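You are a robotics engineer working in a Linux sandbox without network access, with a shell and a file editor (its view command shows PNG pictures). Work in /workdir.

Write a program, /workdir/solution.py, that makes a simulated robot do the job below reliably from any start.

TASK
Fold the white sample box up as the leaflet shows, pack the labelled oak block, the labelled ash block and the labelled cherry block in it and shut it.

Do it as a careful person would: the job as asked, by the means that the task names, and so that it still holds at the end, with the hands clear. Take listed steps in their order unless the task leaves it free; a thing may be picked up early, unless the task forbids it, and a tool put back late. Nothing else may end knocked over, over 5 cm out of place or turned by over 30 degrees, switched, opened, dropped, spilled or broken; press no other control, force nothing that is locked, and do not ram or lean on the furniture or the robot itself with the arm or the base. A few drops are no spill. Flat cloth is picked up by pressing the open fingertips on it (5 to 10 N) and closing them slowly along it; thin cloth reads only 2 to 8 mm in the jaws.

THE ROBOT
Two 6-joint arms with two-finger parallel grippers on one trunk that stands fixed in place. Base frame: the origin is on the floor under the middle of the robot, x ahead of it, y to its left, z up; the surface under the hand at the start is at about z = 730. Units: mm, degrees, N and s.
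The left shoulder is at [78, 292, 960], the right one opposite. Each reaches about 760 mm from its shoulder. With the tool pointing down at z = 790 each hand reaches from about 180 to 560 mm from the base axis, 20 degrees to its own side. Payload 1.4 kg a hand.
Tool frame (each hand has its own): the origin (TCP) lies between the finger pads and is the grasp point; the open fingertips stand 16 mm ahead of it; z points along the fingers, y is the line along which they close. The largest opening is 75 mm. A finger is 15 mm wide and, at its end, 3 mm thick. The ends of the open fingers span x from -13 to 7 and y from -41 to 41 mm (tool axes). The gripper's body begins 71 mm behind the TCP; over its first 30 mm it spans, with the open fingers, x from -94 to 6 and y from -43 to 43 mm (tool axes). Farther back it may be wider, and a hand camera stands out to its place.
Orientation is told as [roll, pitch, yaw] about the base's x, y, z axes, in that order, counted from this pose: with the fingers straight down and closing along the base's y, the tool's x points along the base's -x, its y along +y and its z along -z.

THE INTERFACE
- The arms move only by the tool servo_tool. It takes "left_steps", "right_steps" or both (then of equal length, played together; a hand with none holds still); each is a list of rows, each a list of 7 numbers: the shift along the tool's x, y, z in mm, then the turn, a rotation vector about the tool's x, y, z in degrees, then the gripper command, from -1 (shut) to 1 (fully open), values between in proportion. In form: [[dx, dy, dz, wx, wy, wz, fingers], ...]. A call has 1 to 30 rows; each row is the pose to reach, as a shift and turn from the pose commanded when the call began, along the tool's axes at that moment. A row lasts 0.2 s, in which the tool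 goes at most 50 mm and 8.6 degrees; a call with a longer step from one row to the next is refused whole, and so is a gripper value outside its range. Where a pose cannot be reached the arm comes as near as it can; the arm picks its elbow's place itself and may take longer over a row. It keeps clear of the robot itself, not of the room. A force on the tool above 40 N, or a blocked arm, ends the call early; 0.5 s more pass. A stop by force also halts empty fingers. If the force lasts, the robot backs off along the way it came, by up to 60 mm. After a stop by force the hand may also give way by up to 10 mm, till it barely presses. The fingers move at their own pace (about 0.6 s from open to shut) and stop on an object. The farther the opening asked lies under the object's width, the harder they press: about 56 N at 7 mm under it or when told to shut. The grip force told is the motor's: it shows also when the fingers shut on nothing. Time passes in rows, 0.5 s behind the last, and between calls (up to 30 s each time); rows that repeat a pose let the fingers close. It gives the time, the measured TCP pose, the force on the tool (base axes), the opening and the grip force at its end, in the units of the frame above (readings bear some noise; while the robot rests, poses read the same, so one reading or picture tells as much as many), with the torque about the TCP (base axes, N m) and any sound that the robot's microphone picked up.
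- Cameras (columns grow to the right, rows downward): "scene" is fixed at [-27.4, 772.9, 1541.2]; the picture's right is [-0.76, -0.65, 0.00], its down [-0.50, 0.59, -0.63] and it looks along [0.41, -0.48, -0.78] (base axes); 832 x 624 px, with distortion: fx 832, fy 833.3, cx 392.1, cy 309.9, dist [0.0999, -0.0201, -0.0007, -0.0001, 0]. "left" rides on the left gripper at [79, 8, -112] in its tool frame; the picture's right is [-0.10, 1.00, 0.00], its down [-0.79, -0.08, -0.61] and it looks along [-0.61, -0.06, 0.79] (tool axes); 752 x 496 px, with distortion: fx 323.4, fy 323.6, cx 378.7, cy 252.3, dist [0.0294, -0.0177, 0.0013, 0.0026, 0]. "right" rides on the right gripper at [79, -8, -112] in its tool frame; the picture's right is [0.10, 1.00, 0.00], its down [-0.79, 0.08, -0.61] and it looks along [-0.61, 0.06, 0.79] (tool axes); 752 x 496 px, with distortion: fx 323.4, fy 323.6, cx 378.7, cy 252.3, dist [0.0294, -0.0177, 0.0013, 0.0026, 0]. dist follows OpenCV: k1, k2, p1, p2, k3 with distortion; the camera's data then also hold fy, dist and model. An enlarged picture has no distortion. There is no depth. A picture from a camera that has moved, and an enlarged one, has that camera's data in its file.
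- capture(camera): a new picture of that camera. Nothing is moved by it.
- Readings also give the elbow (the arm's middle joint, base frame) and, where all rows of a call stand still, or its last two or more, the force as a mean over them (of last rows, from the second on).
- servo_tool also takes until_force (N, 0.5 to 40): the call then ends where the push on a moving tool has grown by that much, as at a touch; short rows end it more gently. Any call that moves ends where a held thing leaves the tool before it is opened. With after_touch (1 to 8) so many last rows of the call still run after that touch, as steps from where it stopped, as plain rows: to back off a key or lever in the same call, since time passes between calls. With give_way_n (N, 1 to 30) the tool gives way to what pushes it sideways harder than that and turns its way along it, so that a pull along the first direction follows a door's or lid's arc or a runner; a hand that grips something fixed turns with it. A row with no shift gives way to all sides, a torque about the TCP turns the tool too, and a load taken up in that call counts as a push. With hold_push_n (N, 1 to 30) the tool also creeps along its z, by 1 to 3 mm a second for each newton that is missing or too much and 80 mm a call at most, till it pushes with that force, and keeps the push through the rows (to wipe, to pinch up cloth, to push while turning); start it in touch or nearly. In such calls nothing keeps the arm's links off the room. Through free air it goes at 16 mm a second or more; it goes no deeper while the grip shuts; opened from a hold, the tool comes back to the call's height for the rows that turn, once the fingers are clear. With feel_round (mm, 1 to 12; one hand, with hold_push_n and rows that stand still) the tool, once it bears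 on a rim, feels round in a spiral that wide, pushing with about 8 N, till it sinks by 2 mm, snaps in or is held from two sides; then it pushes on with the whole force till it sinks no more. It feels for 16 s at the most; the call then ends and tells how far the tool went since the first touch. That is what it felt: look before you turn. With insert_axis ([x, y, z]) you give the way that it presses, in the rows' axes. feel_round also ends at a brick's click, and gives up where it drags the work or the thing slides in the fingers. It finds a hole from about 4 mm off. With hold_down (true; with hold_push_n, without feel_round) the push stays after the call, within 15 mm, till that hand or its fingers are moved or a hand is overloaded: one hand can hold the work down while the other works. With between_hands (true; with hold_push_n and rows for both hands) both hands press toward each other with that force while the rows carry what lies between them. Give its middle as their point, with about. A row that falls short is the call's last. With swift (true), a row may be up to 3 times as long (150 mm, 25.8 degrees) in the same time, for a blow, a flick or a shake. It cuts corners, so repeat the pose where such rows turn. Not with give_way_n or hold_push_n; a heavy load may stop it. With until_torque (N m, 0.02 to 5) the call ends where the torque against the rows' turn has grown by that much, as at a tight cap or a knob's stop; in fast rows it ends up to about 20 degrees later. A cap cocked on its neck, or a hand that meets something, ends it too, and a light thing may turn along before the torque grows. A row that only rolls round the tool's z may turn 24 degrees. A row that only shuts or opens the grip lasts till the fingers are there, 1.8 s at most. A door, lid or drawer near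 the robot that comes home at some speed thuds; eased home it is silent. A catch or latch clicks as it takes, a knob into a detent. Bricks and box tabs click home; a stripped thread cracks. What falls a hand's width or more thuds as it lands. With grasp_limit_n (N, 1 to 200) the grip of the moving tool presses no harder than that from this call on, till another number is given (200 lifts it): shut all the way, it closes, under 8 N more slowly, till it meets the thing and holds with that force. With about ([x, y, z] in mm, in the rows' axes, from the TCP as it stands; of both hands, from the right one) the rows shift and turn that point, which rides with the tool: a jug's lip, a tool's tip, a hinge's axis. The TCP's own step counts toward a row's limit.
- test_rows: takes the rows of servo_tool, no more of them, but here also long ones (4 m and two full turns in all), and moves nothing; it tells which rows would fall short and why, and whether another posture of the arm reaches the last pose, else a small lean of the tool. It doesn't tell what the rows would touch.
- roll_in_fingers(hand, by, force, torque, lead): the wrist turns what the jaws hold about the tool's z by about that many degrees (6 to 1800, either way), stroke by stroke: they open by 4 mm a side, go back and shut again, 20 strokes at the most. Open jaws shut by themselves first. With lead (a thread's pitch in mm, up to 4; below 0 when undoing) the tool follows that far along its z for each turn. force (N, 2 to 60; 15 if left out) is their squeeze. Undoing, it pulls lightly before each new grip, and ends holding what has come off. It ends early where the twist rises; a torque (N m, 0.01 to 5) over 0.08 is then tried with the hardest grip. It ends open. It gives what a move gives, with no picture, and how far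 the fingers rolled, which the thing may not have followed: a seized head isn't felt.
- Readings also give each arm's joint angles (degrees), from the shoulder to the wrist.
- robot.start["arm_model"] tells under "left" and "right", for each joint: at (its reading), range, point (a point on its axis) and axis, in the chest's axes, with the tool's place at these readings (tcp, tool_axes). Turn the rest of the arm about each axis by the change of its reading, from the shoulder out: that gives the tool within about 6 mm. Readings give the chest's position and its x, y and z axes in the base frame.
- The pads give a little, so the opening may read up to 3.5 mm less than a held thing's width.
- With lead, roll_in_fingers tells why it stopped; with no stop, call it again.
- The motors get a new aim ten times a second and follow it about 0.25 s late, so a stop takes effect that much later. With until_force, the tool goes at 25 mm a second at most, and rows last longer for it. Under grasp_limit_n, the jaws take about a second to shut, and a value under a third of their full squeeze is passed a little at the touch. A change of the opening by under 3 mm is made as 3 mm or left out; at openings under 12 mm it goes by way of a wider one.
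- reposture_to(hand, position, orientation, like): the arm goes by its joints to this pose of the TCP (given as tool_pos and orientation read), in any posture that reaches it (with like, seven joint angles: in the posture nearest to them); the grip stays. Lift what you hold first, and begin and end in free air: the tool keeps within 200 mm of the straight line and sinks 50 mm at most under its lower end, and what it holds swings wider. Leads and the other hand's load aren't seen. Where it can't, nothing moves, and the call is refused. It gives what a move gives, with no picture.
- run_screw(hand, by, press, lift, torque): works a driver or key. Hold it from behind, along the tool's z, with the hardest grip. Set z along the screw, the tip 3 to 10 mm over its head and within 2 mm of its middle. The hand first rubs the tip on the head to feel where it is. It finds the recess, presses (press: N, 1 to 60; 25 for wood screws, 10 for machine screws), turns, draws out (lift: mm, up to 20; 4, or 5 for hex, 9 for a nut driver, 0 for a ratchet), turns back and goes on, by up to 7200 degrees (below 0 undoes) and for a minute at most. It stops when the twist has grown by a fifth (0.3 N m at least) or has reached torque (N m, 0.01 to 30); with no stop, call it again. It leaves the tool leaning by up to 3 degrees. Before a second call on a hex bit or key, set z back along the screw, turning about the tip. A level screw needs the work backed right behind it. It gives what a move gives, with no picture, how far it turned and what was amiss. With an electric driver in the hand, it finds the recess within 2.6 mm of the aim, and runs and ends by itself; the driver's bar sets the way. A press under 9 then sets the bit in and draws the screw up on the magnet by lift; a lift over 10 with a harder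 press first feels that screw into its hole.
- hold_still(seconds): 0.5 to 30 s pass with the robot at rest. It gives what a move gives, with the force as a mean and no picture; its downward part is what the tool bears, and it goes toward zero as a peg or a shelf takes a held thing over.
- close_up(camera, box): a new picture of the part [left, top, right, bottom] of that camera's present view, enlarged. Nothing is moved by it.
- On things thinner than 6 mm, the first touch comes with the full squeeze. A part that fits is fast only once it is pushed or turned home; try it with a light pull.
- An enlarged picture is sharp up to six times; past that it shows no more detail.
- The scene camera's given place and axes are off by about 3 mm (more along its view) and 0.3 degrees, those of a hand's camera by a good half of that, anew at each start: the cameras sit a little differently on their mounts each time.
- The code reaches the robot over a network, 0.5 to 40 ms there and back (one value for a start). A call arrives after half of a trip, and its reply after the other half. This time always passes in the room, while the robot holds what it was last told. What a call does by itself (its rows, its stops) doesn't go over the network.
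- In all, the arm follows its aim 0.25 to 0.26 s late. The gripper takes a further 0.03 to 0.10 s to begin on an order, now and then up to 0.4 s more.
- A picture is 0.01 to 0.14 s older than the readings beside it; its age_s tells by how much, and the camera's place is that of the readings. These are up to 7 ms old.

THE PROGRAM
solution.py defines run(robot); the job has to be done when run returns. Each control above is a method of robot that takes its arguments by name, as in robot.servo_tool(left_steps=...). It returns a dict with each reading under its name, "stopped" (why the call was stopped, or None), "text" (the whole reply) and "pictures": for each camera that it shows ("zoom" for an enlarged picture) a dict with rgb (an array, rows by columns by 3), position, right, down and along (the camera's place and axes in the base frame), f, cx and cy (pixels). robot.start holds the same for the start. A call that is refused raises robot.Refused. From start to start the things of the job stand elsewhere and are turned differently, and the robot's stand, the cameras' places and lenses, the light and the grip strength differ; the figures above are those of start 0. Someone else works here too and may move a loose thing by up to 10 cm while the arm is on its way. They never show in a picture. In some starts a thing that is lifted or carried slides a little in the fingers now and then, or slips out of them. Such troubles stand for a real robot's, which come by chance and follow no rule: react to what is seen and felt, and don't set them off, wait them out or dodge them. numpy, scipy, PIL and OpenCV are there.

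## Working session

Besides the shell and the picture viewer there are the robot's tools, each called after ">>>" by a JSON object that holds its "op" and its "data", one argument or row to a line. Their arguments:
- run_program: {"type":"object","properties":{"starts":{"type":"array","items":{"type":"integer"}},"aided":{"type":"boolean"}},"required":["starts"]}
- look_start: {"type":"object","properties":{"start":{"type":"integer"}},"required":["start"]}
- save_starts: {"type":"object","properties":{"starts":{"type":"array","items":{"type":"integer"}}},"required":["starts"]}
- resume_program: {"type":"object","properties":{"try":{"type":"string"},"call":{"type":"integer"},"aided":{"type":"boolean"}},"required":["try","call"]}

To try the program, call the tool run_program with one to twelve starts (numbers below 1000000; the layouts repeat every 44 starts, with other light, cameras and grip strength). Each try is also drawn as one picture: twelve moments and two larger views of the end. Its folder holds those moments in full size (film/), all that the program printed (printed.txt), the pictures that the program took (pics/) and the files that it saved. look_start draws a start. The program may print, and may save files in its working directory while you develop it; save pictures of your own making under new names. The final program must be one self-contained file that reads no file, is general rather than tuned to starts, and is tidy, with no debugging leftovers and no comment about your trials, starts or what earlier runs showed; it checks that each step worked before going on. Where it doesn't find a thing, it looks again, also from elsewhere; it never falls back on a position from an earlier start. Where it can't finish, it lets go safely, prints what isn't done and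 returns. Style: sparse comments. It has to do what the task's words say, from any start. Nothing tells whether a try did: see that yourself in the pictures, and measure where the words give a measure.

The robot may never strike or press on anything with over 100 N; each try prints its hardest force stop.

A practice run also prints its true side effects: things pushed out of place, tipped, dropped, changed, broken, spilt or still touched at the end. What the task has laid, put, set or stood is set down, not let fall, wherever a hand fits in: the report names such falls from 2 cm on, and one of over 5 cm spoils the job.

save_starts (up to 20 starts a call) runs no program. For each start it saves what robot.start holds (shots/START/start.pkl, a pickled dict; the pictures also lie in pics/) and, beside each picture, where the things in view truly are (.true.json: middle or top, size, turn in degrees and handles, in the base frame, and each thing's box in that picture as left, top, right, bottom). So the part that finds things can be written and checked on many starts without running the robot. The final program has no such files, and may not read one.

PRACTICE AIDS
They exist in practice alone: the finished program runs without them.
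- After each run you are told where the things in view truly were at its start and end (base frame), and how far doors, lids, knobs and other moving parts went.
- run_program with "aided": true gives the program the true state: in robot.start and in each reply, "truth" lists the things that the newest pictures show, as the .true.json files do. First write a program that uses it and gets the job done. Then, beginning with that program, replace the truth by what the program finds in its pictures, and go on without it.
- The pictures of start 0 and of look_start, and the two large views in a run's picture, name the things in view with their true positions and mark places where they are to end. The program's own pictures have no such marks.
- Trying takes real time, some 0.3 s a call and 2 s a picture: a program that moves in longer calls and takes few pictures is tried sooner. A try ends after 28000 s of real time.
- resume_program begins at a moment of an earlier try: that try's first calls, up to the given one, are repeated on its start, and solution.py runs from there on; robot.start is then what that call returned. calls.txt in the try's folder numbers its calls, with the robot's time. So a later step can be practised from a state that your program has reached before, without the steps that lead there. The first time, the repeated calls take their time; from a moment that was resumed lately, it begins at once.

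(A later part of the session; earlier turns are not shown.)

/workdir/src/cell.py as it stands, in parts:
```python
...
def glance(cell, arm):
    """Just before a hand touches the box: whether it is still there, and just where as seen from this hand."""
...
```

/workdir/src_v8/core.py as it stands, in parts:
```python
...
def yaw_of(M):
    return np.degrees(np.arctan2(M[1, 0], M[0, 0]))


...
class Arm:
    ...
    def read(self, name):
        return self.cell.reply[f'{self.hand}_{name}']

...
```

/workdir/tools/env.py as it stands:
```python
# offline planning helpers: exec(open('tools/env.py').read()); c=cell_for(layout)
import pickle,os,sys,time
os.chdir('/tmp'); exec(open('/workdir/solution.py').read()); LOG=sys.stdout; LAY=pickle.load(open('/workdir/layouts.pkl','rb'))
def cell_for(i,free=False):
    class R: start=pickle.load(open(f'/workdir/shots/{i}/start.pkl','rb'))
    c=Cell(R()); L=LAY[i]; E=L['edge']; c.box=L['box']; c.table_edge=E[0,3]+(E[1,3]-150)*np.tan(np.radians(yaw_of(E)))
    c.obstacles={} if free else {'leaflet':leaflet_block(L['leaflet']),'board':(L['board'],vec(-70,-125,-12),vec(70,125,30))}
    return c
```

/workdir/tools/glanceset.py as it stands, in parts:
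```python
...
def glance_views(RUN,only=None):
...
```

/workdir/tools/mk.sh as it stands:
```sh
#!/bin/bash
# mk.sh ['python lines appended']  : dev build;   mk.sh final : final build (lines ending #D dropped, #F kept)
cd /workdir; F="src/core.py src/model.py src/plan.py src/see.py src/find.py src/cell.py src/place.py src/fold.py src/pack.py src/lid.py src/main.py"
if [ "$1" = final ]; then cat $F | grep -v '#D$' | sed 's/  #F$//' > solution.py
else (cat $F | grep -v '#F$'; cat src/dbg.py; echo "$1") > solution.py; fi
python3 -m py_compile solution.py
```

```bash
cd /workdir; diff -r src src_v8; cat src/main.py src/cell.py
```

```text
diff -r src/cell.py src_v8/cell.py
108,119c108,110
<     last, angles, view, fits = cell.box, cell.angles, cell.look(arm.hand), []
<     locate(cell, [view, cell.look('scene')])
<     seen = cell.box
<     for box, credit in ((last, 1.15), (seen, 1.0)):
<         cell.box, cell.angles = box, dict(angles)
<         view.reset()
<         doubts = refine(cell, [view], (3, 2, 1.5), {name: 2.0 for name in CREASES if angles[name] > 3}, shift=2.0)
<         found, share = support(cell, [view])
<         fits.append(Fit(credit * (found + 10), share * (found > 40), cell.box, cell.angles, doubts))
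<     _, share, cell.box, cell.angles, _ = max(fits, key=lambda fit: fit.merit)
<     glanced(cell, [view], last)  #D
<     if np.any(np.greater(gap(last, seen), (14, 4) if share > 0.75 else (7, 2.5))):
---
>     last, views = cell.box, [cell.look(arm.hand), cell.look('scene')]
>     locate(cell, views)
>     if np.any(np.greater(gap(last, cell.box), (7, 2.5))):
120a112,114
>     cell.box = last
>     refine(cell, views[:1], (3, 2, 1.5), {name: 2.0 for name in CREASES if cell.angles[name] > 3}, shift=2.0)
>     glanced(cell, views, last)  #D
diff -r src/see.py src_v8/see.py
94,97d93
<     def reset(self):
<         self.slip[:] = 0
<         self.locate()
< 
356c352,353
<                 view.reset()
---
>                 view.slip[:] = 0
>                 view.locate()

# ---------------------------------------------------------------- the job

STEPS = [('finding the things', survey), ('folding the sides up', fold_sides), ('folding the ears in', fold_ears),
         ('raising the front wall', raise_front), ('locking the front wall', roll_front),
         ("folding the lid's flaps", fold_lid_flaps), ('packing the blocks', pack), ('shutting the lid', shut)]


def recover(cell):
    """After a step has failed: hands off, and a fresh look at the whole box."""
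    let_go(cell)
    for arm in cell.arms.values():
        with suppress(Trouble):
            park(cell, arm)
    if cell.table_edge:
        cell.failures.clear()
        with suppress(Trouble):
            check(cell, *[name for name in CREASES if name not in cell.locked | {'top'}])


def run(robot):
    cell, steps, setbacks = Cell(robot), list(STEPS), []  #F
    cell, steps, setbacks = *begin(robot, list(STEPS)), []  #D
    while steps and len(setbacks) < 3:
        try:
            stage(cell, steps)  #D
            steps[0][1](cell)
            steps.pop(0)
        except (Trouble, robot.Refused, ValueError) as trouble:
            note('SETBACK', traceback.format_exc()[-900:])  #D
            setbacks.append(trouble)
            recover(cell)
    for arm in cell.arms.values():
        with suppress(Trouble):
            park(cell, arm)
    if steps:
        print('Not done: %s (%s).' % (', '.join(name for name, _ in steps), setbacks[-1]))
    else:
        print('The box is folded, packed and shut.')
    finish(cell)  #D

# ---------------------------------------------------------------- looking

class Cell:
    """The robot, and what is known of the things before it."""

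    def __init__(self, robot):
        self.robot, self.reply, self.heard = robot, robot.start, ''
        self.box, self.angles, self.locked = flat_pose(400, 170, 0), dict.fromkeys(CREASES, 0.0), set()
        self.mount_errors = {name: np.zeros(6) for name in MOUNT}
        self.obstacles, self.table_edge = {}, 0.0
        self.chosen, self.failures = None, Counter()
        self.arms = {hand: Arm(self, hand) for hand in ('left', 'right')}

    def other(self, arm):
        return self.arms['left' if arm.hand == 'right' else 'right']

    def card(self, names=PANELS, above=8.0):
        return apply(self.box, card_points(self.angles, names, above))

    def order(self, control, **arguments):
        self.reply = getattr(self.robot, control)(**arguments)
        self.heard += self.reply.get('heard') or ''
        return self.reply

    def wait(self, seconds=0.5):
        self.order('hold_still', seconds=seconds)

    def look(self, name):
        return View(self, name, self.robot.capture(camera=name)['pictures'][name])

    def zoom(self):
        scene = self.robot.start['pictures']['scene']
        local = apply(inv(camera_pose(scene)), self.card(above=-9)[:-1])
        pixels = local[:, :2] / local[:, 2:] * scene['f'] + (scene['cx'], scene['cy'])
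        part = np.clip([pixels.min(0) - 45, pixels.max(0) + 45], 0, scene['rgb'].shape[1::-1]).astype(int)
        return View(self, 'scene', self.robot.close_up(camera='scene', box=part.ravel().tolist())['pictures']['zoom'])


def in_sight(cameras, points):
    """For each place of a hand's camera, the share of the points that the gripper leaves in its picture."""
    local = (points - cameras[:, None, :3, 3]) @ cameras[:, :3, :3]
    x, y = np.moveaxis(local[..., :2] / np.maximum(local[..., 2:], 1), -1, 0)
    return ((np.abs(x) < 1.08) & (y > -0.73) & (y < 0.9 * np.maximum(0, np.abs(x) - 0.35) - 0.2)).mean(1)


def lookouts(arm, middle, distances, slants, count=4000):
    """Places of the arm's camera that have the middle in the upper half of the picture."""
    low, high = (-180, slants[0], -180, -28, distances[0]), (180, slants[1], 180, -20, distances[1])
    draws = np.random.default_rng(len(arm.cell.failures)).uniform(low, high, (count, 5))
    rays = Rotation.from_euler('ZYZ', draws[:, :3] + (0, 180, 0), degrees=True)
    cameras = np.tile(np.eye(4), (count, 1, 1))
    cameras[:, :3, :3] = (rays * Rotation.from_euler('X', draws[:, 3:4], degrees=True)).as_matrix()
    cameras[:, :3, 3] = middle - draws[:, 4:] * rays.apply(UP)
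    return cameras


def go_look(cell, arm, points, earlier=(), distances=(270, 400), slants=(15, 50), focus=None):
    """Takes the arm's camera to where it sees these points, in a posture unlike those of earlier views."""
    focus, other, now = points if focus is None else focus, cell.other(arm), arm.goal() @ arm.mount
    middle = (points.min(0) + points.max(0) + 2 * focus.mean(0)) / 4
    cameras = np.r_[[now], lookouts(arm, middle, distances, slants)]
    q, slack = arm.kin.inverse(cameras @ inv(arm.mount))
    rays = cameras[:, :3, 3] - middle
    distance = np.linalg.norm(rays, axis=1)
    merit = 20 * in_sight(cameras, points) + 20 * in_sight(cameras, focus) - np.abs(q - arm.q).max(1) / 25 - distance / 50
    merit += np.minimum(rays[:, 1] * (1 if arm.hand == 'left' else -1), 60) / 25
    merit[0] += 3 if distances[0] < distance[0] < distances[1] + 30 and rays[0, 2] > distance[0] * cos(slants[1] + 3) else -99
    if len(earlier):
        merit += np.minimum(cdist(q, np.array(earlier)).min(1), 80) / 4
    best = np.argsort(-merit)
    best = best[slack[best] > 6][:300]
    poses = cameras[best] @ inv(arm.mount)
    centres = balls(arm, poses, 75.0)
    margin = np.min([room(cell, arm, poses, 75.0) + 10, apart(centres, cell.card()), centres[:, TIPS, 2].min(1) - TABLE - 55,
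                     between(centres, bulk(other)) - 10], 0)
    for i in best[margin > 25][:4]:
        with suppress(Trouble):
            return travel(cell, arm, cameras[i] @ inv(arm.mount)) if i else None


def check(cell, *worked):
    """Looks at the box with all cameras, and again from elsewhere while they leave doubt."""
    box, angles, views, tries = cell.box, dict(cell.angles), [], []
    shown = {name for crease in worked for name in family(crease)}
    for again in range(4):
        points = cell.card(above=-9)[:-1:6]
        for arm in cell.arms.values():
            go_look(cell, arm, points, [view.q for view in views if view.arm is arm], focus=cell.card(shown or PANELS, -9)[:-1:3])
        cell.wait()
        views = views[-3:] + [cell.look('left'), cell.look('right'), cell.zoom() if again < 2 else cell.look('scene')]
        fit = track(cell, views, worked)
        report(cell, views, worked, fit.doubts)  #D
        if fit.share > 0.6 and again or fit.share > 0.7 and all(fit.doubts[name] < 3 or name == 'inner' for name in worked):
            return
        if fit.share < 0.6:
            cell.box, cell.angles = box, dict(angles)
        tries.append(fit)
    fit = max(tries, key=lambda fit: fit.share)
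    if fit.share < 0.45:
        raise Trouble('the box is not to be seen')
    cell.box, cell.angles = fit.box, fit.angles


def glance(cell, arm):
    """Just before a hand touches the box: whether it is still there, and just where as seen from this hand."""
    cell.wait()
    last, angles, view, fits = cell.box, cell.angles, cell.look(arm.hand), []
    locate(cell, [view, cell.look('scene')])
    seen = cell.box
    for box, credit in ((last, 1.15), (seen, 1.0)):
        cell.box, cell.angles = box, dict(angles)
        view.reset()
        doubts = refine(cell, [view], (3, 2, 1.5), {name: 2.0 for name in CREASES if angles[name] > 3}, shift=2.0)
        found, share = support(cell, [view])
        fits.append(Fit(credit * (found + 10), share * (found > 40), cell.box, cell.angles, doubts))
    _, share, cell.box, cell.angles, _ = max(fits, key=lambda fit: fit.merit)
    glanced(cell, [view], last)  #D
    if np.any(np.greater(gap(last, seen), (14, 4) if share > 0.75 else (7, 2.5))):
        raise Trouble('the box has moved')


def calibrate(cell):
    """Finds the flat blank, and learns from views of it how the arms' readings and the cameras' places are off."""
    views = [cell.look('scene')]
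    cell.box = search(views, lambda eye: box_edges(flat_pose(400, 170, 0), cell.angles, eye), flat_pose(400, 170, 0), 220, 60, 12)[0]
    refine(cell, views, (12, 8, 5, 3, 2), {}, True)
    sights, points = [cell.look(hand) for hand in cell.arms], cell.card(above=-9)[:-1:6]
    for view in sights:
        register(cell, views, view)
    sights = [views[0], *sights]
    frame, score = find_leaflet(sights)
    cell.obstacles['leaflet'] = leaflet_block(T(p=(-25, 0, 0)) @ frame, 240) if score > 20 else leaflet_block(flat_pose(530, 0, 0), 900)
    postures = {arm: [arm.q] for arm in cell.arms.values()}
    for _ in range(7):
        for arm, earlier in postures.items():
            go_look(cell, arm, points, earlier, (200, 330), (10, 55))
            earlier.append(arm.q)
        cell.wait()
        for hand in cell.arms:
            register(cell, views, cell.look(hand))
    for view in sights:
        view.locate()
    frame, score = find_leaflet(sights)
    if score > 20:
        cell.obstacles['leaflet'] = leaflet_block(frame)
    calibrated(cell, views, frame, score)  #D
    enough = all(sum(view.arm is arm for view in views) >= 4 for arm in postures)
    return sights + views[-6:] if enough and support(cell, [cell.look('scene')])[1] > 0.72 else None


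def scout(cell, arm, spot, earlier=(), radius=130):
    """The blocks that this hand's camera sees from above the spot."""
    ring = np.arange(0, 360, 20)
    go_look(cell, arm, spot + radius * np.c_[cos(ring), sin(ring), 0 * ring], earlier, (280, 420), (0, 28 + 6 * len(earlier)))
    cell.wait()
    return blocks_in(cell, cell.look(arm.hand), spot, radius + 110)


def blocks_in(cell, view, spot, span):
    board, *corners = cell.obstacles['board']
    blocks = []
    for block in find_blocks(view, spot, span, TABLE + BOARD[2] + BLOCK[2]):
        ray = apply(block.pose, (LABEL_PLACE, 0, BLOCK[2] / 2)) - view.eye
        drop = 0 if outside(apply(inv(board), block.pose[:3, 3]), *corners) < 0 else BOARD[2] - CARD / 2
        blocks.append(block._replace(pose=T(p=-drop * ray / ray[2]) @ block.pose))
    spotted(cell, view, blocks)  #D
    return blocks


def find_board(cell, views):
    """The board lies under the row of blocks."""
    arm, earlier = cell.arms['right'], []
    blocks = max((blocks_in(cell, view, vec(450, -180, TABLE), 320) for view in views), key=len)
    for place in [(450, -200), (300, -280), (600, -200), (450, -380), (450, -50), (450, -200)]:
        spot = np.mean([block.pose[:3, 3] for block in blocks], 0) if blocks else vec(*place, TABLE + 30)
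        blocks = scout(cell, arm, spot, earlier)
        earlier.append(arm.q)
        if len(blocks) >= 3:
            break
    if not blocks:
        raise Trouble('the blocks are not to be seen')
    middle = np.median([block.pose[:3, 3] for block in blocks], 0)
    yaw = np.median([wrap(yaw_of(inv(blocks[0].pose) @ block.pose), 180) for block in blocks]) + yaw_of(blocks[0].pose)
    return flat_pose(*middle[:2], yaw), -BOARD / 2 * (1, 1, 2), vec(*BOARD[:2] / 2, BOARD[2] + BLOCK[2])


def survey(cell):
    # Till the board is found, it may lie anywhere.
    cell.obstacles['board'] = flat_pose(0, 0, 0), vec(-2000, -2000, -99), vec(2000, 2000, 35)
    for _ in range(3):
        views = calibrate(cell)
        if views:
            break
        for arm in cell.arms.values():
            arm.offset[:] = 0
            park(cell, arm)
        cell.wait()
    else:
        raise Trouble('the blank is not to be seen')
    cell.obstacles['board'] = find_board(cell, views[:3])
    cell.table_edge = find_table_edge(cell, views)
    note('board', cell.obstacles['board'][0][:2, 3], round(yaw_of(cell.obstacles['board'][0])), 'edge', cell.table_edge)  #D
    check(cell)
```

```bash
cd /workdir; cat src/pack.py; cat tools/glanceset.py; cat src/dbg.py
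```

```text
# ---------------------------------------------------------------- packing

PLACES = (53.0, -53.0, 0.0)
GRASP_HEIGHT = 2.5


def block_grasp(flip, lean, along=0.0):
    """The tool's pose in the block's axes: jaws across it, leaning along it."""
    return placed((along, 0, GRASP_HEIGHT - BLOCK[2] / 2), leaning(90 - 90 * flip, flip * lean), sole(flip * lean))


def place_of(u):
    return flat_pose(u, 2, 90, CARD + BLOCK[2] / 2)


class Put(Work):
    """Stands for setting the blocks down in the box."""

    def __init__(self, cell, arm, flip, lean):
        super().__init__(cell, arm, flip, lean)
        self.grasp = block_grasp(flip, lean)

    def outline(self):
        return [lifted(Aim(place_of(u) @ self.grasp, opening=46.0), height) for u in PLACES[:2] for height in (40, 75)]


def ferry(start, end, count=7):
    """Level poses from above one place of a block to above another."""
    turn, heights = wrap(yaw_of(end) - yaw_of(start)), np.linspace(start[2, 3] + 60, end[2, 3] + 72, count)
    return [flat_pose(*(start[:2, 3] + (end[:2, 3] - start[:2, 3]) * share), yaw_of(start) + turn * share, max(height, TABLE + 84))
            for share, height in zip(np.linspace(0, 1, count), heights)]


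def plan_ferry(cell, arm, block, goal):
    """The best way to take the block to the goal: its room, the block's poses on the way, and the grasp."""
    options, card, dice = [], cell.card(), np.random.default_rng(cell.failures.total())
    for start in (block.pose, block.pose @ flat_pose(0, 0, 180, 0)):
        way = np.array([start, *ferry(start, goal), goal])
        for flip, lean, along in product((1, -1), range(-48, 49, 12), (0, -25, 25)):
            grasp = block_grasp(flip, lean, along)
            poses = way @ grasp
            # An arm that is all but stretched out shakes.
            margin = min(room(cell, arm, poses, 60.0, at_block=True).min(), arm.kin.shape(poses)[1].min() - 9)
            if margin > 0:
                margin = min(margin, 2 * apart(balls(arm, poses, 46.0), card).min() + 20)
            merit = 16 + capped(margin) - abs(lean) / 5 - abs(along) / 4 + dice.uniform(0, 5 * cell.failures.total())
            options.append((margin - 3 if margin < 3 else merit, way, grasp))
    return max(options, key=lambda option: option[0])


def sight_block(cell, arm, block):
    """Where the block lies as seen from the hand that hovers over it."""
    cell.wait()
    seen = blocks_in(cell, cell.look(arm.hand), block.pose[:3, 3], 90)
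    label = apply(block.pose, (LABEL_PLACE, 0, 0))
    for other in seen:
        if np.linalg.norm(apply(other.pose, (LABEL_PLACE, 0, 0)) - label) < 22:
            turn = wrap(yaw_of(other.pose) - yaw_of(block.pose), 180)
            if abs(turn) < 8:
                return T(p=apply(other.pose, (LABEL_PLACE, 0, 0)) - label) @ about(label, UP * turn)
    raise Trouble('a block has moved')


class Hand(Work):
    """Handles a block; its aims are in base axes."""

    def frame(self):
        return T(p=UP * self.arm.floor)

    def holding(self):
        return abs(self.arm.read('opening') - BLOCK[1]) < 5

    def set_down(self, aim):
        self.stand(aim, 4)
        self.arm.laden, loose = False, aim._replace(opening=self.arm.read('opening') + 8)
        self.go(aim)
        self.go(loose, hold=2)
        self.go(lifted(loose, 75), step=12)


def pack_block(cell, arm, block, way, grasp):
    hand, pick = Hand(cell, arm), Aim(way[0] @ grasp, opening=66.0)
    bring(cell, arm, lifted(pick, 60), *[Aim(pose @ grasp, opening=66.0) for pose in way])
    pick = moved(sight_block(cell, arm, block), pick)
    hand.go(lifted(pick, 22), ease=True)
    arm.settle()
    hand.touch(lifted(pick, -GRASP_HEIGHT), 6)
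    hand.go(pick, step=3, hold=1)
    arm.grip(0.0, hold=2, grasp_limit_n=40)
    note('   held', arm.read('opening'), arm.read('grasp_force'))  #D
    if not hand.holding():
        raise Trouble('the block is not in the jaws')
    pick, arm.laden = pick._replace(opening=0.0), True
    *over, put = [Aim(pose @ grasp, opening=0.0) for pose in way[1:]]
    try:
        hand.go(lifted(pick, 20), *over, ease=True)
        arm.settle()
        peek(cell, arm.hand)  #D
        if not hand.holding():
            raise Trouble('the block has slipped out')
        hand.set_down(put)
    except Trouble:
        if arm.laden and hand.holding():
            hand.go(Aim(raised(arm.pose(), 85)), over[0])
            hand.set_down(pick)
        raise


def plan_relay(cell, arm, block, goal):
    """The best way to a free place on the table, from where a new grasp takes the block to the goal."""
    options, card = [(-99.0, None, None)], cell.card(above=-9)
    for y, x in product(range(-40, -350, -60), (400, 340, 460)):
        place = flat_pose(x, y, yaw_of(goal), TABLE + BLOCK[2] / 2)
        corners = apply(place, [(u, v, 0) for u in (-55, 0, 55) for v in (-45, 45)])
        margins = [outside(apply(inv(frame), corners), low, high).min() for frame, low, high in cell.obstacles.values()]
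        if min(*margins, cdist(corners, card).min() - 30, corners[:, 0].min() - cell.table_edge) > 20:
            score, way, grasp = plan_ferry(cell, arm, block, place)
            if score > 0 and options[-1][0] < 30:
                options.append((min(score, plan_ferry(cell, arm, block._replace(pose=place), goal)[0]), way, grasp))
    return max(options, key=lambda option: option[0])


def handier(cell, arm, block, others, goal):
    """The shift on the board after which the block is easiest to take to the goal."""
    board, ways = cell.obstacles['board'][0], []
    for u, v in product((-42, 0, 42), (-72, -36, 0, 36, 72)):
        way = board[:3, :3] @ (u, v, 0)
        there = block._replace(pose=T(p=way) @ block.pose)
        free = all(abs(apply(inv(other.pose), there.pose[:3, 3])[1]) > 66 for other in others)
        if (u or v) and free and np.all(np.abs(apply(inv(board), there.pose[:3, 3])[:2]) < BOARD[:2] / 2 - 20):
            ways.append((plan_ferry(cell, arm, there, goal)[0] - np.hypot(u, v) / 12, way))
    if not ways:
        raise Trouble('a block is out of reach')
    return max(ways, key=lambda option: option[0])[1]


def drag_block(cell, arm, block, way):
    """Draws a block that lies too far to be grasped nearer, under two fingertips; they slip if they lean far."""
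    options = []
    for u, v, heading, lean, opening in product((-32, -16, 0, 16, 32), (-9, 0, 9), range(-180, 180, 15), range(0, 61, 5), (50.0, 16.0)):
        if np.all(np.abs((u, v)) + np.abs((sin(heading), cos(heading))) * opening / 2 < (47, 13)):
            pose = block.pose @ placed((u, v, BLOCK[2] / 2), leaning(heading, lean), sole(lean))
            merit = opening / 10 - lean / 6 - 1.5 * max(0, lean - 38) - abs(u) / 16 - abs(v) / 5
            options.append((merit, Aim(pose, NONE, sole(lean), opening)))
    merits, aims = zip(*options)
    stack = stacked(aims)
    margin = np.min([room(cell, arm, T(p=shift) @ stack.pose, stack.opening, at_block=True)
                     for shift in (35 * UP, NONE, way, way + 35 * UP)], 0)
    aim = aims[np.argmax(merits + np.minimum(margin, 12) + 4 * np.minimum(margin, 3))]
    note('   drag', aim.pose[:3, 2], aim.opening, apply(inv(block.pose) @ aim.pose, aim.at))  #D
    bring(cell, arm, lifted(aim, 35))
    hand, aim = Hand(cell, arm), moved(sight_block(cell, arm, block), aim)
    count, heights = int(np.linalg.norm(way) / 14) + 1, [apply(aim.pose, aim.at)[2] - 1]
    hand.touch(aim, 5)
    for _ in range(count):
        # Fingertips that have come off the block would drag the board.
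        heights.append(hand.where(aim.at)[2])
        if heights[-1] < max(heights[-3:]) - 8:
            break
        aim = moved(T(p=way / count), aim)
        hand.go(pressing(aim, 5, 2.5 * unit(way)), step=10)
    note('   dragged', np.round(heights, 1))  #D
    hand.step_off(aim, 35)


def take_stock(cell):
    """The blocks in the box and those elsewhere; looks farther afield till all are found."""
    box, board = cell.box[:3, 3], cell.obstacles['board'][0][:3, 3]
    left, right = cell.arms.values()
    blocks, earlier = [], []
    for arm, spot, radius in [(right, box, 90), (right, board, 130), (left, box, 90), (right, (box + board) / 2, 130),
                              (right, board, 200), (right, box, 90), (left, apply(cell.box, (0, 150, 0)), 200)]:
        other = cell.other(arm)
        if apart(bulk(other), spot + np.outer((50, 150, 250), UP)) < 110:
            park(cell, other)
        blocks = distinct(blocks + scout(cell, arm, spot + 20 * UP, earlier[2:], radius))
        earlier.append(arm.q)
        if len(blocks) >= len(BLOCKS):
            break
    inside = [np.abs(apply(inv(cell.box), block.pose[:3, 3])[:2]).max() < 75 for block in blocks]
    return [b for b, x in zip(blocks, inside) if x], [b for b, x in zip(blocks, inside) if not x]


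def free_place(cell, packed):
    """Where across the box the next block goes: in the middle of the widest gap, or at its outer end."""
    spans = sorted((u.min(), u.max()) for block in packed
                   for u in [apply(inv(cell.box) @ block.pose, [(x, y, 0) for x in (-55, 55) for y in (-21, 21)])[:, 0]])
    ends = [-85.0, *np.ravel(spans), 85.0]
    low, high = max(zip(ends[::2], ends[1::2]), key=lambda pair: pair[1] - pair[0])
    return PLACES[0] if high == 85 and low < 24 else PLACES[1] if low == -85 and high > -24 else (low + high) / 2, high - low


def pack(cell):
    arm = cell.arms['right']
    packing = Job(cell, [Put(cell, arm, flip, lean) for flip in (1, -1) for lean in (12, 24)])
    cell.failures.clear()
    arrange(cell, Both(packing, Both(lifting(cell), Shutting(cell))), 6.0)
    for _ in range(16):
        checkpoint(cell)  #D
        packed, loose = take_stock(cell)
        if len(packed) >= len(BLOCKS):
            return
        if not loose:
            continue
        u, width = free_place(cell, packed)
        if width < BLOCK[1] + 8:
            block = max(packed, key=lambda block: abs(wrap(yaw_of(inv(cell.box) @ block.pose) - 90, 180))
                        + np.abs(apply(inv(cell.box), block.pose[:3, 3])[0] - PLACES).min())
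            loose, (u, width) = [block], free_place(cell, [other for other in packed if other is not block])
        loose.sort(key=lambda block: list(BLOCKS).index(block.name))
        goal = cell.box @ place_of(u)
        plans = [(block, *plan_ferry(cell, arm, block, goal)) for block in loose]
        block, score, way, grasp = max(plans, key=lambda plan: min(plan[1], 18))
        note('pack', len(packed), len(loose), block.name, round(score), 'u %.0f' % u, grasp[:3, 2], grasp[:3, 3])  #D
        if score < 0:
            score, way, grasp = plan_relay(cell, arm, block, goal)
            note('  relay', round(score), score > 0 and way[-1][:3, 3])  #D
        if score >= 0:
            cell.failures[block.name] += not attempt(cell, lambda: pack_block(cell, arm, block, way, grasp))
        else:
            shift = handier(cell, arm, block, [other for other in loose if other is not block], goal)
            note('  shift', shift)  #D
            attempt(cell, lambda: drag_block(cell, arm, block, shift))
    raise Trouble('%d of the blocks are in the box' % len(packed))
# offline: rebuilds the views of glances: for run,n,cell,views,truthbox,moved in glance_views('091')
import glob,json,types
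exec(open('/workdir/tools/env.py').read())
from PIL import Image
def glance_views(RUN,only=None):
    for d in sorted(glob.glob(f'/workdir/runs/{RUN}*')):
        L=pickle.load(open(d+'/log.pkl','rb')); st=pickle.load(open(d+'/ck.pkl','rb'))['start']; txt=open(d+'/log.txt').read()
        fs=sorted((f for f in glob.glob(d+'/pics/*.png') if not f.split('/')[-1].startswith('000')),key=lambda f:int(f.split('/')[-1].split('_')[0]))
        mv={int(m) for m in re.findall(r'(\d+) TROUBLE the box has moved',txt)}; ok={int(m) for m in re.findall(r'(\d+) +glance',txt)}
        c=Cell(types.SimpleNamespace(start=st))
        for n in sorted(mv if only=='moved' else mv|ok):
            a,b=L[n-2],L[n-1]; c.reply=L[n-3]; c.mount_errors=a['mount']; c.box=a['box'].copy(); c.angles=dict(a['angles'])
            for h,arm in c.arms.items(): arm.offset=a['arms'][h]['offset']
            views=[]
            for r in (a,b):
                f=fs[r['pic']-1]; P=json.load(open(f[:-3]+'json')); P['rgb']=np.array(Image.open(f).convert('RGB')); views.append(View(c,r['kind'].split()[1],P))
            t=[t for r in L[:n] for t in r.get('truth') or [] if t['name']=='white sample box' and r['kind'].startswith(('cap','clo'))]
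            yield d.split('/')[-1],n,c,views,t[-2:],n in mv

# ---------------------------------------------------------------- dev harness
import pickle, os, time, traceback, resource
np.set_printoptions(suppress=True,linewidth=170,precision=1)
TN={'front wall':'front','wall top':'top','inner wall':'inner','back wall':'back','lid':'lid','lid flap':'tuck'}
for w,t in(('left','-'),('right','+')): TN.update({w+' side':'side'+t,w+' front ear':'front ear'+t,w+' back ear':'back ear'+t,w+' lid wing':'wing'+t})
short=lambda n:n.replace('front ear','fe').replace('back ear','be')
class Spy:
    def __init__(s,robot):
        s.r=robot; s.start=robot.start; s.Refused=robot.Refused; s.log=[]; s.n=0; s.pic=0; s.ang={}; s.said={}; s.box=None; s.pic0=0; s.blocks={}; s.t=0; s.aided='truth' in robot.start; s.ck={}; s.step=0; s.watch=None
    def __getattr__(s,name):
        def call(**kw):
            r=getattr(s.r,name)(**kw); s.n+=1; s.t=r.get('time',s.t); s.pic+=bool(r.get('pictures'))
            if r.get('pictures'):
                for t in r.get('truth') or []:
                    n=t['name'].replace('white sample box ','')
                    if n in TN: s.ang[TN[n]]=t['now']
                    if n=='white sample box': s.box=t
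                    if 'block' in n: s.blocks[n[9:-6]]=t
            d={k:v for k,v in r.items() if k not in('pictures','text')}; d['kind']=name+' '+kw.get('camera',''); d['n']=s.n; d['pic']=s.pic
            d['arms']={h:{k:np.copy(v) for k,v in vars(a).items() if k in('offset','bias','opening','sent','q','side','torque','force')} for h,a in s.cell.arms.items()}
            d['box']=s.cell.box.copy(); d['angles']=dict(s.cell.angles); d['mount']={k:v.copy() for k,v in s.cell.mount_errors.items()}; s.log.append(d)
            if r.get('stopped') or r.get('heard'): note('  !!',(r.get('stopped') or '')[:75],r.get('heard') or '')
            m=re.search(r'.{0,60}(would meet|short by).{0,110}',r.get('text') or '')
            if m: note('  !!',m[0])
            return r
        return call
SPY=None; LOG=open('log.txt','w'); T0=time.time()
def note(*a): print(SPY.n if SPY else 0,*a,file=LOG,flush=True)
def changes():
    new={n:round(v) for n,v in SPY.ang.items() if abs(v-SPY.said.get(n,0))>1.6}; SPY.said.update(new); b=SPY.box
    bb=b and (*map(round,b['centre'][:2]),round(b['yaw']),b['tilt']); old=SPY.said.get(0,(0,0,0,0)); ch=bb and np.abs(np.subtract(bb,old)).max()>1
    if ch: SPY.said[0]=bb
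    return ' '.join(f'{short(n)}={v}' for n,v in new.items())+(' box%s'%(bb,) if ch else '')
def peek(c,cam='scene'):
    c.zoom() if cam=='scene' else c.robot.capture(camera=cam); note('   peek p%d'%SPY.pic,changes())
def told(w,tag,pic=False):
    if pic and SPY.aided: w.cell.zoom() if pic=='scene' else w.cell.robot.capture(camera=w.arm.hand)
    note('  ',tag,'g',w.arm.read('opening'),w.arm.read('grasp_force'),*([np.round(w.tip(),1),np.round(w.tip(-1),1)] if hasattr(w,'tip') else []),('p%d '%SPY.pic+changes()) if pic and SPY.aided else '')
def boxerr(c):
    b=SPY.box
    return np.r_[c.box[:2,3]-b['centre'][:2],yaw_of(c.box)-b['yaw']] if b else np.r_[c.box[:2,3],yaw_of(c.box)]
def report(c,views,worked,doubts):
    f,sh=support(c,views); tb=lambda n:bend_of(SPY.ang,n) if n in SPY.ang and (n!='inner' or 'top' in SPY.ang) else None
    bad=' '.join(f'{short(n)}:{bend_of(c.angles,n):.0f}/{tb(n):.0f}' for n in CREASES if n!='top' and tb(n) is not None and abs(bend_of(c.angles,n)-tb(n))>5)
    note(f'check p{SPY.pic} t{SPY.t:.0f} sup {f:.0f} {sh:.2f} err',boxerr(c),' '.join(f'{short(n)}~{bend_of(c.angles,n):.1f}+-{doubts[n]:.1f}' for n in worked),'|',changes(),'BAD '+bad if bad else '')
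def glanced(c,views,last):
    D=inv(last)@c.box; note('  glance p%d'%SPY.pic,np.r_[D[:2,3],yaw_of(D)],'sup %.0f %.2f'%support(c,views[:1]))
def calibrated(c,views,frame,score):
    note('calibrated',[v.name[0] for v in views].count('l'),[v.name[0] for v in views].count('r'),'err',boxerr(c),'leaflet',frame[:2,3],round(score),'slip',np.round(np.std([v.slip for v in views if v.arm],0),2).tolist(),'min share %.2f'%min(support(c,[v])[1] for v in views))
    for h,a in c.arms.items(): note('  ',h,a.offset,c.mount_errors[h])
def spotted(c,view,blocks):
    def e(b):
        t=min(SPY.blocks.items(),key=lambda t:np.linalg.norm(b.pose[:2,3]-t[1]['centre'][:2]),default=None)
        return (t[0],b.pose[:3,3]-t[1]['centre'],round(wrap(yaw_of(b.pose)-t[1]['yaw']))) if t else (b.pose[:3,3],round(yaw_of(b.pose)))
    note('  blocks p%d'%SPY.pic,*[x for b in blocks for x in (b.name,*e(b),'m%.0f'%b.misfit,';')])
def tell(c,ch):
    w=ch.work; note('DO',type(w).__name__,getattr(w,'name',''),w.arm.hand,[float(x) for x in w.key[2:]],'score',round(ch.score),*[x for h in ch.holds for x in ('hold',apply(h.pose,h.at)[:2],h.pose[:3,2],h.force[2].round())],'at',np.r_[c.box[:2,3],yaw_of(c.box)].round())
def checkpoint(c):
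    SPY.ck[SPY.n]=pickle.dumps(dict(cell={k:v for k,v in vars(c).items() if k not in('robot','arms','failures','chosen')},arms={h:{k:v for k,v in vars(a).items() if k not in('cell','kin','brace')} for h,a in c.arms.items()},step=SPY.step,pic=SPY.pic))
    note('-- ck')
    if LIMIT and SPY.n>LIMIT: raise KeyError('limit')
def stage(c,steps):
    SPY.step=len(STEPS)-STEPS.index(steps[0]); note('==',steps[0][0],'t%.0f'%SPY.t,'cpu%.0f wall%.0f'%(time.process_time(),time.time()-T0)); checkpoint(c)
def begin(robot,steps):
    global SPY
    SPY=Spy(robot)
    if RESUME:
        old=pickle.load(open(f'/workdir/runs/{RESUME[0]}/ck.pkl','rb')); SPY.start=old['start']; SPY.n=RESUME[1]; SPY.ck={k:v for k,v in old['ck'].items() if k<=SPY.n}; st=pickle.loads(old['ck'][SPY.n])
    c=SPY.cell=Cell(SPY)
    if RESUME:
        vars(c).update(st['cell']); steps=steps[RESUME[2] if len(RESUME)>2 else -st['step']:]
        for h,a in c.arms.items(): vars(a).update(st['arms'][h])
    if STOP: steps=steps[:len(steps)-(len(STEPS)-STOP)]
    return c,steps
def finish(c):
    peek(c); note('END t%.0f cpu%.0f wall%.0f mem%d'%(SPY.t,time.process_time(),time.time()-T0,resource.getrusage(0).ru_maxrss/1000))
_run=run
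def run(robot):
    try: _run(robot)
    except Exception: note(traceback.format_exc()); print(traceback.format_exc()[-600:])
    finally:
        pickle.dump(SPY.log,open('log.pkl','wb')); pickle.dump(dict(start=SPY.start,ck=SPY.ck),open('ck.pkl','wb'))
RESUME=None; STOP=0; LIMIT=0
```

```bash
cd /workdir; tools/mk.sh; cat > /tmp/g1.py <<'EOF'
exec(open('/workdir/tools/glanceset.py').read())
import time
note=lambda *a:None
res=[]
for run in ('091_start24','091_start15','091_start27','091_start72'):
  for name,n,c,views,t,moved_ in glance_views(run):
    it=iter(views); c.look=lambda name: next(it); c.wait=lambda *a:None
    import builtins
    globals()['glanced']=lambda *a:None
    last=c.box.copy(); t0=time.time()
    try:
        glance(c,views[0].arm); r='ok'
    except Trouble as e: r=str(e)
    tb=t[-1]; err=np.r_[c.box[:2,3]-tb['centre'][:2],yaw_of(c.box)-tb['yaw']]; e0=np.r_[last[:2,3]-tb['centre'][:2],yaw_of(last)-tb['yaw']]
    if r!='ok' or moved_ or np.abs(err).max()>5: print(name,n,'wasmoved' if moved_ else '',r,e0.round(1),err.round(1),round(time.time()-t0,1))
    res.append(np.abs(err))
print(len(res),np.mean(res,0),np.max(res,0))
EOF
timeout 560 python3 /tmp/g1.py
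```

```text
091_start24 55  ok [13.   1.9 -0. ] [15.4  1.3 -0.3] 0.1
091_start24 76  ok [12.9  1.  -0. ] [15.6  0.4 -0.2] 0.1
091_start24 99  ok [13.1  1.3  0.3] [14.9 -0.2  0. ] 0.1
091_start24 122  ok [13.1  0.9  0.5] [15.1 -1.   0.2] 0.1
091_start24 143  ok [13.5  1.   0.1] [14.9 -1.3 -0.2] 0.1
091_start24 163  ok [12.5  1.8  0.6] [13.9 -2.   0.6] 0.1
091_start24 184  ok [13.3  1.2  0.3] [13.9 -2.7  0.2] 0.1
091_start24 207  ok [12.5  1.9  0. ] [13.5 -1.9 -0.2] 0.1
091_start24 233  ok [12.2  2.1  0.4] [12.8 -1.   0.2] 0.1
091_start24 254  ok [12.8  1.2 -0.3] [ 7.9 -1.5 -0.4] 0.1
091_start24 260  ok [ 8.3 -1.3 -0.4] [14.2  1.8 -0.3] 0.1
091_start24 281  ok [12.6  1.9 -0.2] [14.4  0.8 -0.5] 0.1
091_start24 299  ok [12.6  1.5  0.6] [13.   1.2  0.2] 0.1
091_start24 307  ok [13.   1.2  0.2] [10.3 -1.8  1. ] 0.1
091_start24 328  ok [12.5  1.   0.5] [14.7 -0.9  0.4] 0.1
091_start24 348  ok [13.   1.6 -0.4] [11.4  0.2 -0.2] 0.6
091_start24 354  ok [11.4  0.3 -0.1] [13.5  0.8 -0.3] 0.1
091_start24 377  ok [12.8  0.9  0.4] [15.3 -0.5  0.5] 0.1
091_start24 395  ok [13.5  2.  -0.1] [13.4  1.1 -0.5] 0.1
091_start24 424  ok [12.2  1.6 -0.1] [11.1  0.8  0.5] 0.7
091_start24 445  ok [12.9  1.2 -0.1] [14.7  0.6 -0.2] 0.1
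091_start24 452  ok [14.7  0.6 -0.2] [ 7.3 -2.1 -1.1] 0.7
091_start24 481  ok [13.3  1.3  0.5] [15.1  1.6  0.7] 0.1
091_start24 487  ok [15.1  1.6  0.7] [15.3 -2.   0.4] 0.6
091_start24 516  ok [12.9  1.1  0.5] [14.5 -1.3  0.4] 0.1
091_start24 533  ok [13.3  1.4  0.5] [10.1  2.9  0.8] 0.1
091_start24 550  ok [13.2  1.   0.3] [16.  -0.5  0.5] 0.1
091_start24 570  ok [13.   1.5  0.4] [13.  -0.3  0. ] 0.1
091_start24 578  ok [13.  -0.3  0. ] [10.6 -3.1 -0.5] 0.6
091_start24 622  ok [13.  -0.3  0. ] [15.8 -0.7  0.3] 0.1
091_start24 663  ok [12.8  1.8 -0.3] [13.8  2.8 -0.3] 0.1
091_start24 683  ok [14.8  3.3  0.1] [13.8  2.2 -0.3] 0.1
091_start24 704  ok [13.   3.2  0.6] [11.9  1.9  0.4] 0.1
091_start24 726  ok [13.6  2.2  0.7] [13.2  1.9  0.4] 0.1
091_start24 750  ok [14.1  2.4 -0.1] [13.2  1.5 -0.3] 0.1
091_start24 777  ok [12.6  2.7 -0.2] [13.6 -0.2 -0.4] 0.1
091_start24 794  ok [13.   1.3  0.5] [12.2  3.1  0.4] 0.1
091_start24 815  ok [14.1  1.6  0.7] [12.7  0.7  0.4] 0.1
091_start24 835  ok [14.2  1.6  0.8] [12.5  0.9  0.4] 0.1
091_start24 857  ok [13.5  1.7  0.4] [12.5  2.2  0. ] 0.1
091_start24 878  ok [13.2  2.9  0. ] [12.9  2.9 -0.4] 0.1
091_start24 903  ok [13.1  2.4 -0.3] [11.3  2.2 -0. ] 0.1
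091_start24 909  ok [11.3  2.2 -0. ] [11.7  2.1 -0.5] 0.1
091_start24 930  ok [13.8  1.8 -0.3] [14.7 -0.1 -0.7] 0.1
091_start24 1051  ok [13.7  0.6 -0.2] [ 5.4  0.3 -0.2] 0.1
091_start24 1057  ok [ 7.8 -1.9  0.5] [11.6  0.1 -0.4] 0.1
091_start24 1080 wasmoved ok [13.   1.2  0.7] [ 7.8 -0.7  1.2] 0.6
091_start24 1092 wasmoved ok [12.9  0.9  0.6] [ 7.8 -0.9  1.1] 0.1
091_start24 1104 wasmoved ok [13.5  1.   0.6] [ 8.  -0.7  1.1] 0.1
091_start24 1116 wasmoved ok [13.5  1.   0.6] [ 8.2 -0.4  1.1] 0.6
091_start24 1129  ok [13.5  1.   0.6] [13.6 -0.7  0.2] 0.1
091_start24 1147  ok [12.6  0.7 -0.1] [ 8.6 -0.6  0.2] 0.7
091_start24 1153  ok [ 8.6 -0.6  1.2] [11.8  1.7  0.6] 0.1
091_start15 55  ok [10.5 -5.  -1.4] [11.1 -6.6 -2.1] 0.1
091_start15 77  ok [10.  -5.8 -2. ] [11.1 -6.6 -2.3] 0.1
091_start15 102  ok [ 9.7 -5.8 -1.4] [10.6 -6.5 -1.7] 0.1
091_start15 123  ok [ 9.4 -6.1 -1.7] [11.3 -5.8 -1.6] 0.1
091_start15 141  ok [ 9.7 -7.3 -1.5] [  7.7 -11.4  -1.7] 0.1
091_start15 162  ok [ 8.7 -7.1 -1.7] [  7.1 -10.9  -2.2] 0.1
091_start15 188  ok [ 8.9 -7.1 -1.3] [  7.2 -10.3  -2. ] 0.1
091_start15 209  ok [ 9.8 -6.4 -1.3] [10.1 -7.1 -1.8] 0.1
091_start15 228  ok [11.1 -6.2 -1.4] [ 9.8 -8.2 -1.4] 0.1
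091_start15 234  ok [ 9.8 -8.2 -1.4] [11.7 -7.2 -2.1] 0.1
091_start15 255  ok [11.  -7.  -2.2] [11.4 -7.9 -2.7] 0.1
091_start15 274  ok [ 9.4 -6.  -1.8] [ 9.8 -7.4 -2.2] 0.1
091_start15 282  ok [ 9.8 -7.4 -2.2] [  9.7 -11.   -2. ] 0.1
091_start15 303  ok [10.  -5.8 -1.7] [ 9.7 -8.3 -2.3] 0.1
091_start15 323  ok [ 9.7 -5.9 -1.5] [ 8.2 -7.1 -1.7] 0.1
091_start15 330  ok [ 8.2 -7.1 -1.7] [ 8.3 -7.2 -2.2] 0.1
091_start15 353  ok [ 8.6 -5.3 -1.6] [ 9.6 -7.2 -1.6] 0.1
091_start15 373  ok [ 8.5 -6.6 -2.2] [ 9.8 -7.4 -2.4] 0.1
091_start15 381  ok [ 9.8 -7.4 -2.4] [10.2 -8.8 -2.2] 0.1
091_start15 401  ok [ 7.9 -7.1 -2.2] [ 6.8 -8.9 -2.4] 0.1
091_start15 423  ok [ 8.7 -7.7 -2.2] [10.3 -8.5 -2.7] 0.1
091_start15 431  ok [10.3 -8.5 -2.7] [  8.4 -10.2  -2.7] 0.1
091_start15 459  ok [ 9.2 -6.3 -1.3] [10.5 -7.7 -1.5] 0.7
091_start15 467  ok [10.5 -7.7 -1.5] [  8.6 -10.   -1.4] 0.1
091_start15 498  ok [ 8.4 -6.9 -1.2] [ 8.5 -7.9 -1.5] 0.1
091_start15 515  ok [ 7.9 -6.8 -2.1] [ 5.7 -7.8 -2.6] 0.1
091_start15 532  ok [ 7.9 -7.1 -1.7] [ 8.7 -9.1 -2.2] 0.1
091_start15 552  ok [ 9.8 -6.9 -2.1] [10.5 -9.3 -2.7] 0.1
091_start15 560  ok [10.5 -9.3 -2.7] [  9.4 -10.5  -2.7] 0.1
091_start15 627  ok [ 9.6 -7.7 -2.1] [11.8 -4.4 -2.4] 0.1
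091_start15 647  ok [11.1 -6.1 -1.7] [11.8 -4.9 -2.5] 0.1
091_start15 669  ok [11.2 -6.4 -1.5] [11.7 -5.2 -2.3] 0.1
091_start15 695  ok [11.3 -6.  -1.9] [11.5 -8.2 -2.4] 0.1
091_start15 714  ok [ 8.8 -6.9 -1.5] [10.7 -4.2 -1.6] 0.1
091_start15 736  ok [ 8.5 -7.1 -1.5] [10.1 -6.5 -1.8] 0.1
091_start15 762  ok [ 8.7 -7.2 -1.9] [10.4 -5.3 -2.3] 0.1
091_start15 781  ok [ 9.  -5.9 -2. ] [10.6 -4.5 -2.5] 0.1
091_start15 806  ok [ 8.9 -5.7 -2.4] [ 7.6 -6.  -2.7] 0.1
091_start15 812  ok [ 7.6 -7.  -2.7] [ 9.3 -6.7 -2.7] 0.1
091_start15 961  ok [ 9.8 -7.4 -1.9] [ 8.1 -8.8 -1.9] 0.1
091_start15 967  ok [ 8.1 -7.9 -1.9] [10.5 -6.5 -2.5] 0.1
091_start15 990  ok [ 9.5 -6.9 -2.2] [ 7.3 -8.6 -2.2] 0.1
091_start15 996  ok [ 7.3 -8.6 -1.2] [ 9.6 -6.8 -1.8] 0.1
091_start27 54  ok [-5.6  5.9  0.5] [-7.4  5.9  0.3] 0.1
091_start27 73  ok [-5.9  5.6  0.3] [-7.8  5.4  0. ] 0.1
091_start27 95  ok [-5.7  6.1  0.4] [-7.1  6.1  0.3] 0.1
091_start27 118  ok [-6.2  6.   0.5] [-7.9  5.8  0.3] 0.1
091_start27 144  ok [-5.8  5.3  0.1] [-7.9  5.4 -0.2] 0.1
091_start27 163  ok [-5.9  5.2  0.7] [-8.1  7.9  0.7] 0.1
091_start27 184  ok [-4.6  4.5  0.7] [-6.5  5.4  0.6] 0.1
091_start27 204  ok [-6.2  4.9  0.4] [-4.7  5.6  0.5] 0.1
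091_start27 225  ok [-6.4  6.1  0.2] [-5.   5.2  0. ] 0.1
091_start27 246  ok [-6.9  5.4  0.3] [-5.9  4.9  0.1] 0.1
091_start27 269  ok [-6.9  4.9  0.2] [-6.4  4.5 -0.1] 0.1
091_start27 290  ok [-6.2  5.6  0.1] [-6.1  6.  -0.3] 0.1
091_start27 312  ok [-6.5  5.5  0.9] [-8.3  3.5  1.2] 0.1
091_start27 318  ok [-8.3  3.5  1.2] [-6.   4.9  0.5] 0.1
091_start27 341  ok [-4.8  4.5  0.5] [-7.9  5.4  0.4] 0.1
091_start27 349  ok [-7.9  5.4  0.4] [-5.9  3.8  0.3] 0.1
091_start27 373  ok [-4.9  5.   0.4] [-9.9  4.7  0.9] 0.1
091_start27 379  ok [-9.9  4.7  0.9] [-7.6  7.8  0.5] 0.1
091_start27 400  ok [-5.1  4.7  0.8] [-5.4  4.7  0.6] 0.1
091_start27 418  ok [-6.   6.4  0.4] [-8.2  4.7  0.4] 0.1
091_start27 426  ok [-8.3  4.7  0.4] [-8.7  4.3  0.1] 0.1
091_start27 447  ok [-5.9  6.6  0.4] [-5.5  5.4  0.3] 0.1
091_start27 467  ok [-5.2  5.   0.8] [-6.4  4.1  0.6] 0.1
091_start27 492  ok [-5.8  5.7  0.2] [-7.   6.   0.1] 0.1
091_start27 500  ok [-7.   6.   0.1] [-6.8  3.4  0.6] 0.1
091_start27 530  ok [-4.9  4.4  0.1] [-6.9  6.   0.1] 0.1
091_start27 536  ok [-6.9  6.   0.1] [-6.3  3.9  0.3] 0.1
091_start27 568  ok [-5.4  4.7  0.1] [-5.1  4.8  0. ] 0.1
091_start27 584  ok [-5.1  5.   0.9] [-6.7  4.7  0.8] 0.1
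091_start27 601  ok [-5.3  5.3  0.7] [-5.2  4.7  0.6] 0.1
091_start27 621  ok [-4.3  5.2  0.2] [-6.7  4.9  0.1] 0.1
091_start27 628  ok [-6.7  4.9  0.1] [-7.1  1.4 -0.1] 0.1
091_start27 668  ok [-6.7  4.9  0.1] [-5.6  4.7 -0.1] 0.1
091_start27 693  ok [-4.6  4.7  0.1] [-4.9  7.5  0.2] 0.1
091_start27 715  ok [-3.6  6.1  0.6] [-5.   6.5  0.3] 0.1
091_start27 736  ok [-4.   5.5  0.6] [-5.6  6.   0.3] 0.1
091_start27 757  ok [-4.4  5.5  1.1] [-6.5  6.3  0.8] 0.1
091_start27 780  ok [-4.   4.8  0.8] [-6.   5.5  0.6] 0.1
091_start27 806  ok [-3.9  4.8  1. ] [-5.3  4.5  0.6] 0.6
091_start27 823  ok [-4.7  4.5  1. ] [-5.3  7.2  1. ] 0.1
091_start27 843  ok [-4.6  5.6  0.9] [-6.2  6.   0.8] 0.6
091_start27 866  ok [-4.4  5.9  0.4] [-5.2  6.9  0.1] 0.6
091_start27 888  ok [-5.1  6.2  0.4] [-5.5  6.6  0.1] 0.6
091_start27 908  ok [-4.4  6.1  0.1] [-4.9  6.9 -0.2] 0.1
091_start27 934  ok [-4.3  6.4  0.6] [-6.4  5.   0.6] 0.1
091_start27 942  ok [-6.4  5.   0.6] [-5.9  6.   0.7] 0.1
091_start27 960  ok [-4.1  6.2  0.7] [-6.1  5.9  0.7] 0.6
091_start27 1076  ok [-4.9  5.6  0.3] [-7.8  2.5  0.5] 0.1
091_start27 1082  ok [-7.2  2.6  0.6] [-6.6  4.9  0.2] 0.1
091_start27 1104  ok [-4.6  5.1  1. ] [-7.8  2.3  1.3] 0.1
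091_start27 1110  ok [-7.8  4.3  1.3] [-6.1  5.3  0.7] 0.1
091_start72 55  ok [-11.1   6.1   2.2] [-10.    6.2   2.5] 0.1
091_start72 76  ok [-11.7   6.4   1.6] [-11.    5.    1.5] 0.1
091_start72 101  ok [-11.4   6.6   1.8] [-10.2   5.2   1.9] 0.1
091_start72 122  ok [-10.9   6.2   2. ] [-9.5  5.4  2.3] 0.1
091_start72 141  ok [-12.4   6.    1.7] [-11.1   2.4   2. ] 0.1
091_start72 163  ok [-12.6   5.7   2.5] [-11.9   2.    2.6] 0.1
091_start72 183  ok [-13.3   4.9   1.7] [-11.4   2.9   2.2] 0.1
091_start72 208  ok [-13.3   6.    1.6] [-12.7   3.1   1.7] 0.1
091_start72 232  ok [-14.4   5.7   1.9] [-12.3   3.4   2. ] 0.1
091_start72 253  ok [-12.    6.6   1.7] [-12.4   6.5   2.2] 0.1
091_start72 259  ok [-12.4   6.5   2.2] [-14.5   5.7   1.8] 0.1
091_start72 280  ok [-13.5   6.3   1.6] [-12.6   5.6   1.8] 0.1
091_start72 298  ok [-12.2   5.5   1.8] [-16.1   4.    1.8] 0.1
091_start72 305  ok [-16.1   4.    1.8] [-12.8   5.8   2.1] 0.1
091_start72 326  ok [-12.2   5.3   1.7] [-13.4   6.6   2. ] 0.1
091_start72 334  ok [-13.4   6.6   2. ] [-15.9   4.8   1.9] 0.1
091_start72 355  ok [-12.    5.3   1.7] [-11.8   4.1   1.8] 0.1
091_start72 375  ok [-13.1   8.4   1.9] [-11.7   8.5   2.4] 0.1
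091_start72 383  ok [-11.7   8.5   2.4] [-12.6   4.8   1.8] 0.1
091_start72 405  ok [-12.2   7.3   2. ] [-13.5   5.8   1.9] 0.1
091_start72 425  ok [-12.2   7.8   1.9] [-9.5  4.1  2.1] 0.1
091_start72 449  ok [-12.2   5.8   2.4] [-14.3   6.9   2.7] 0.1
091_start72 457  ok [-14.3   6.9   2.7] [-14.1   6.7   2.7] 0.1
091_start72 485  ok [-11.6   6.1   2.2] [-14.3   6.4   2.5] 0.1
091_start72 493  ok [-14.3   6.4   2.5] [-13.3   6.1   2.3] 0.1
091_start72 524  ok [-11.4   6.    2.2] [-11.6   5.9   2.2] 0.1
091_start72 541  ok [-12.    7.    1.6] [-12.5   4.3   1.4] 0.1
091_start72 558  ok [-11.2   7.    2.2] [-11.3   6.2   2.3] 0.1
091_start72 578  ok [-9.7  5.9  2.1] [-12.    4.2   2.2] 0.1
091_start72 586  ok [-12.    4.2   2.2] [-13.6   3.3   2.2] 0.1
091_start72 630  ok [-13.    3.2   2.2] [-10.1   3.5   2.5] 0.1
091_start72 664  ok [-8.6  5.5  1.8] [-12.8   4.6   1.7] 0.1
091_start72 686  ok [-9.   7.7  2.3] [-13.7   5.5   2. ] 0.1
091_start72 708  ok [-7.8  7.6  3. ] [-12.9   5.5   2.6] 0.1
091_start72 731  ok [-10.1   6.3   2.2] [-13.5   4.9   2.1] 0.1
091_start72 756  ok [-9.5  6.1  1.9] [-9.7  4.   1.8] 0.1
091_start72 775  ok [-9.8  5.6  1.9] [-13.2   6.    2.2] 0.1
091_start72 797  ok [-9.2  7.4  2.8] [-12.5   4.9   2.9] 0.1
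091_start72 820  ok [-9.9  7.2  1.9] [-12.4   8.3   2.1] 0.1
091_start72 841  ok [-9.8  7.6  2.1] [-12.8   6.6   2.3] 0.1
091_start72 866  ok [-9.5  7.5  2.2] [-11.4   9.6   2.4] 0.1
091_start72 874  ok [-11.4   9.6   2.4] [-13.5   7.7   2.1] 0.1
091_start72 1038  ok [-11.    6.2   2. ] [-10.9   7.7   2.5] 0.1
091_start72 1044  ok [-10.9   8.7   2.5] [-14.    6.9   2.3] 0.1
091_start72 1067  ok [-9.5  7.7  2.5] [-10.9   7.5   2.8] 0.1
091_start72 1073  ok [-10.9   7.5   2.8] [-12.7   7.6   2.9] 0.1
194 [10.2  4.7  1.2] [16.1 11.4  2.9]
```

```bash
cd /workdir; tools/mk.sh; cp -r src src_v9
```

```text
(no output)
```

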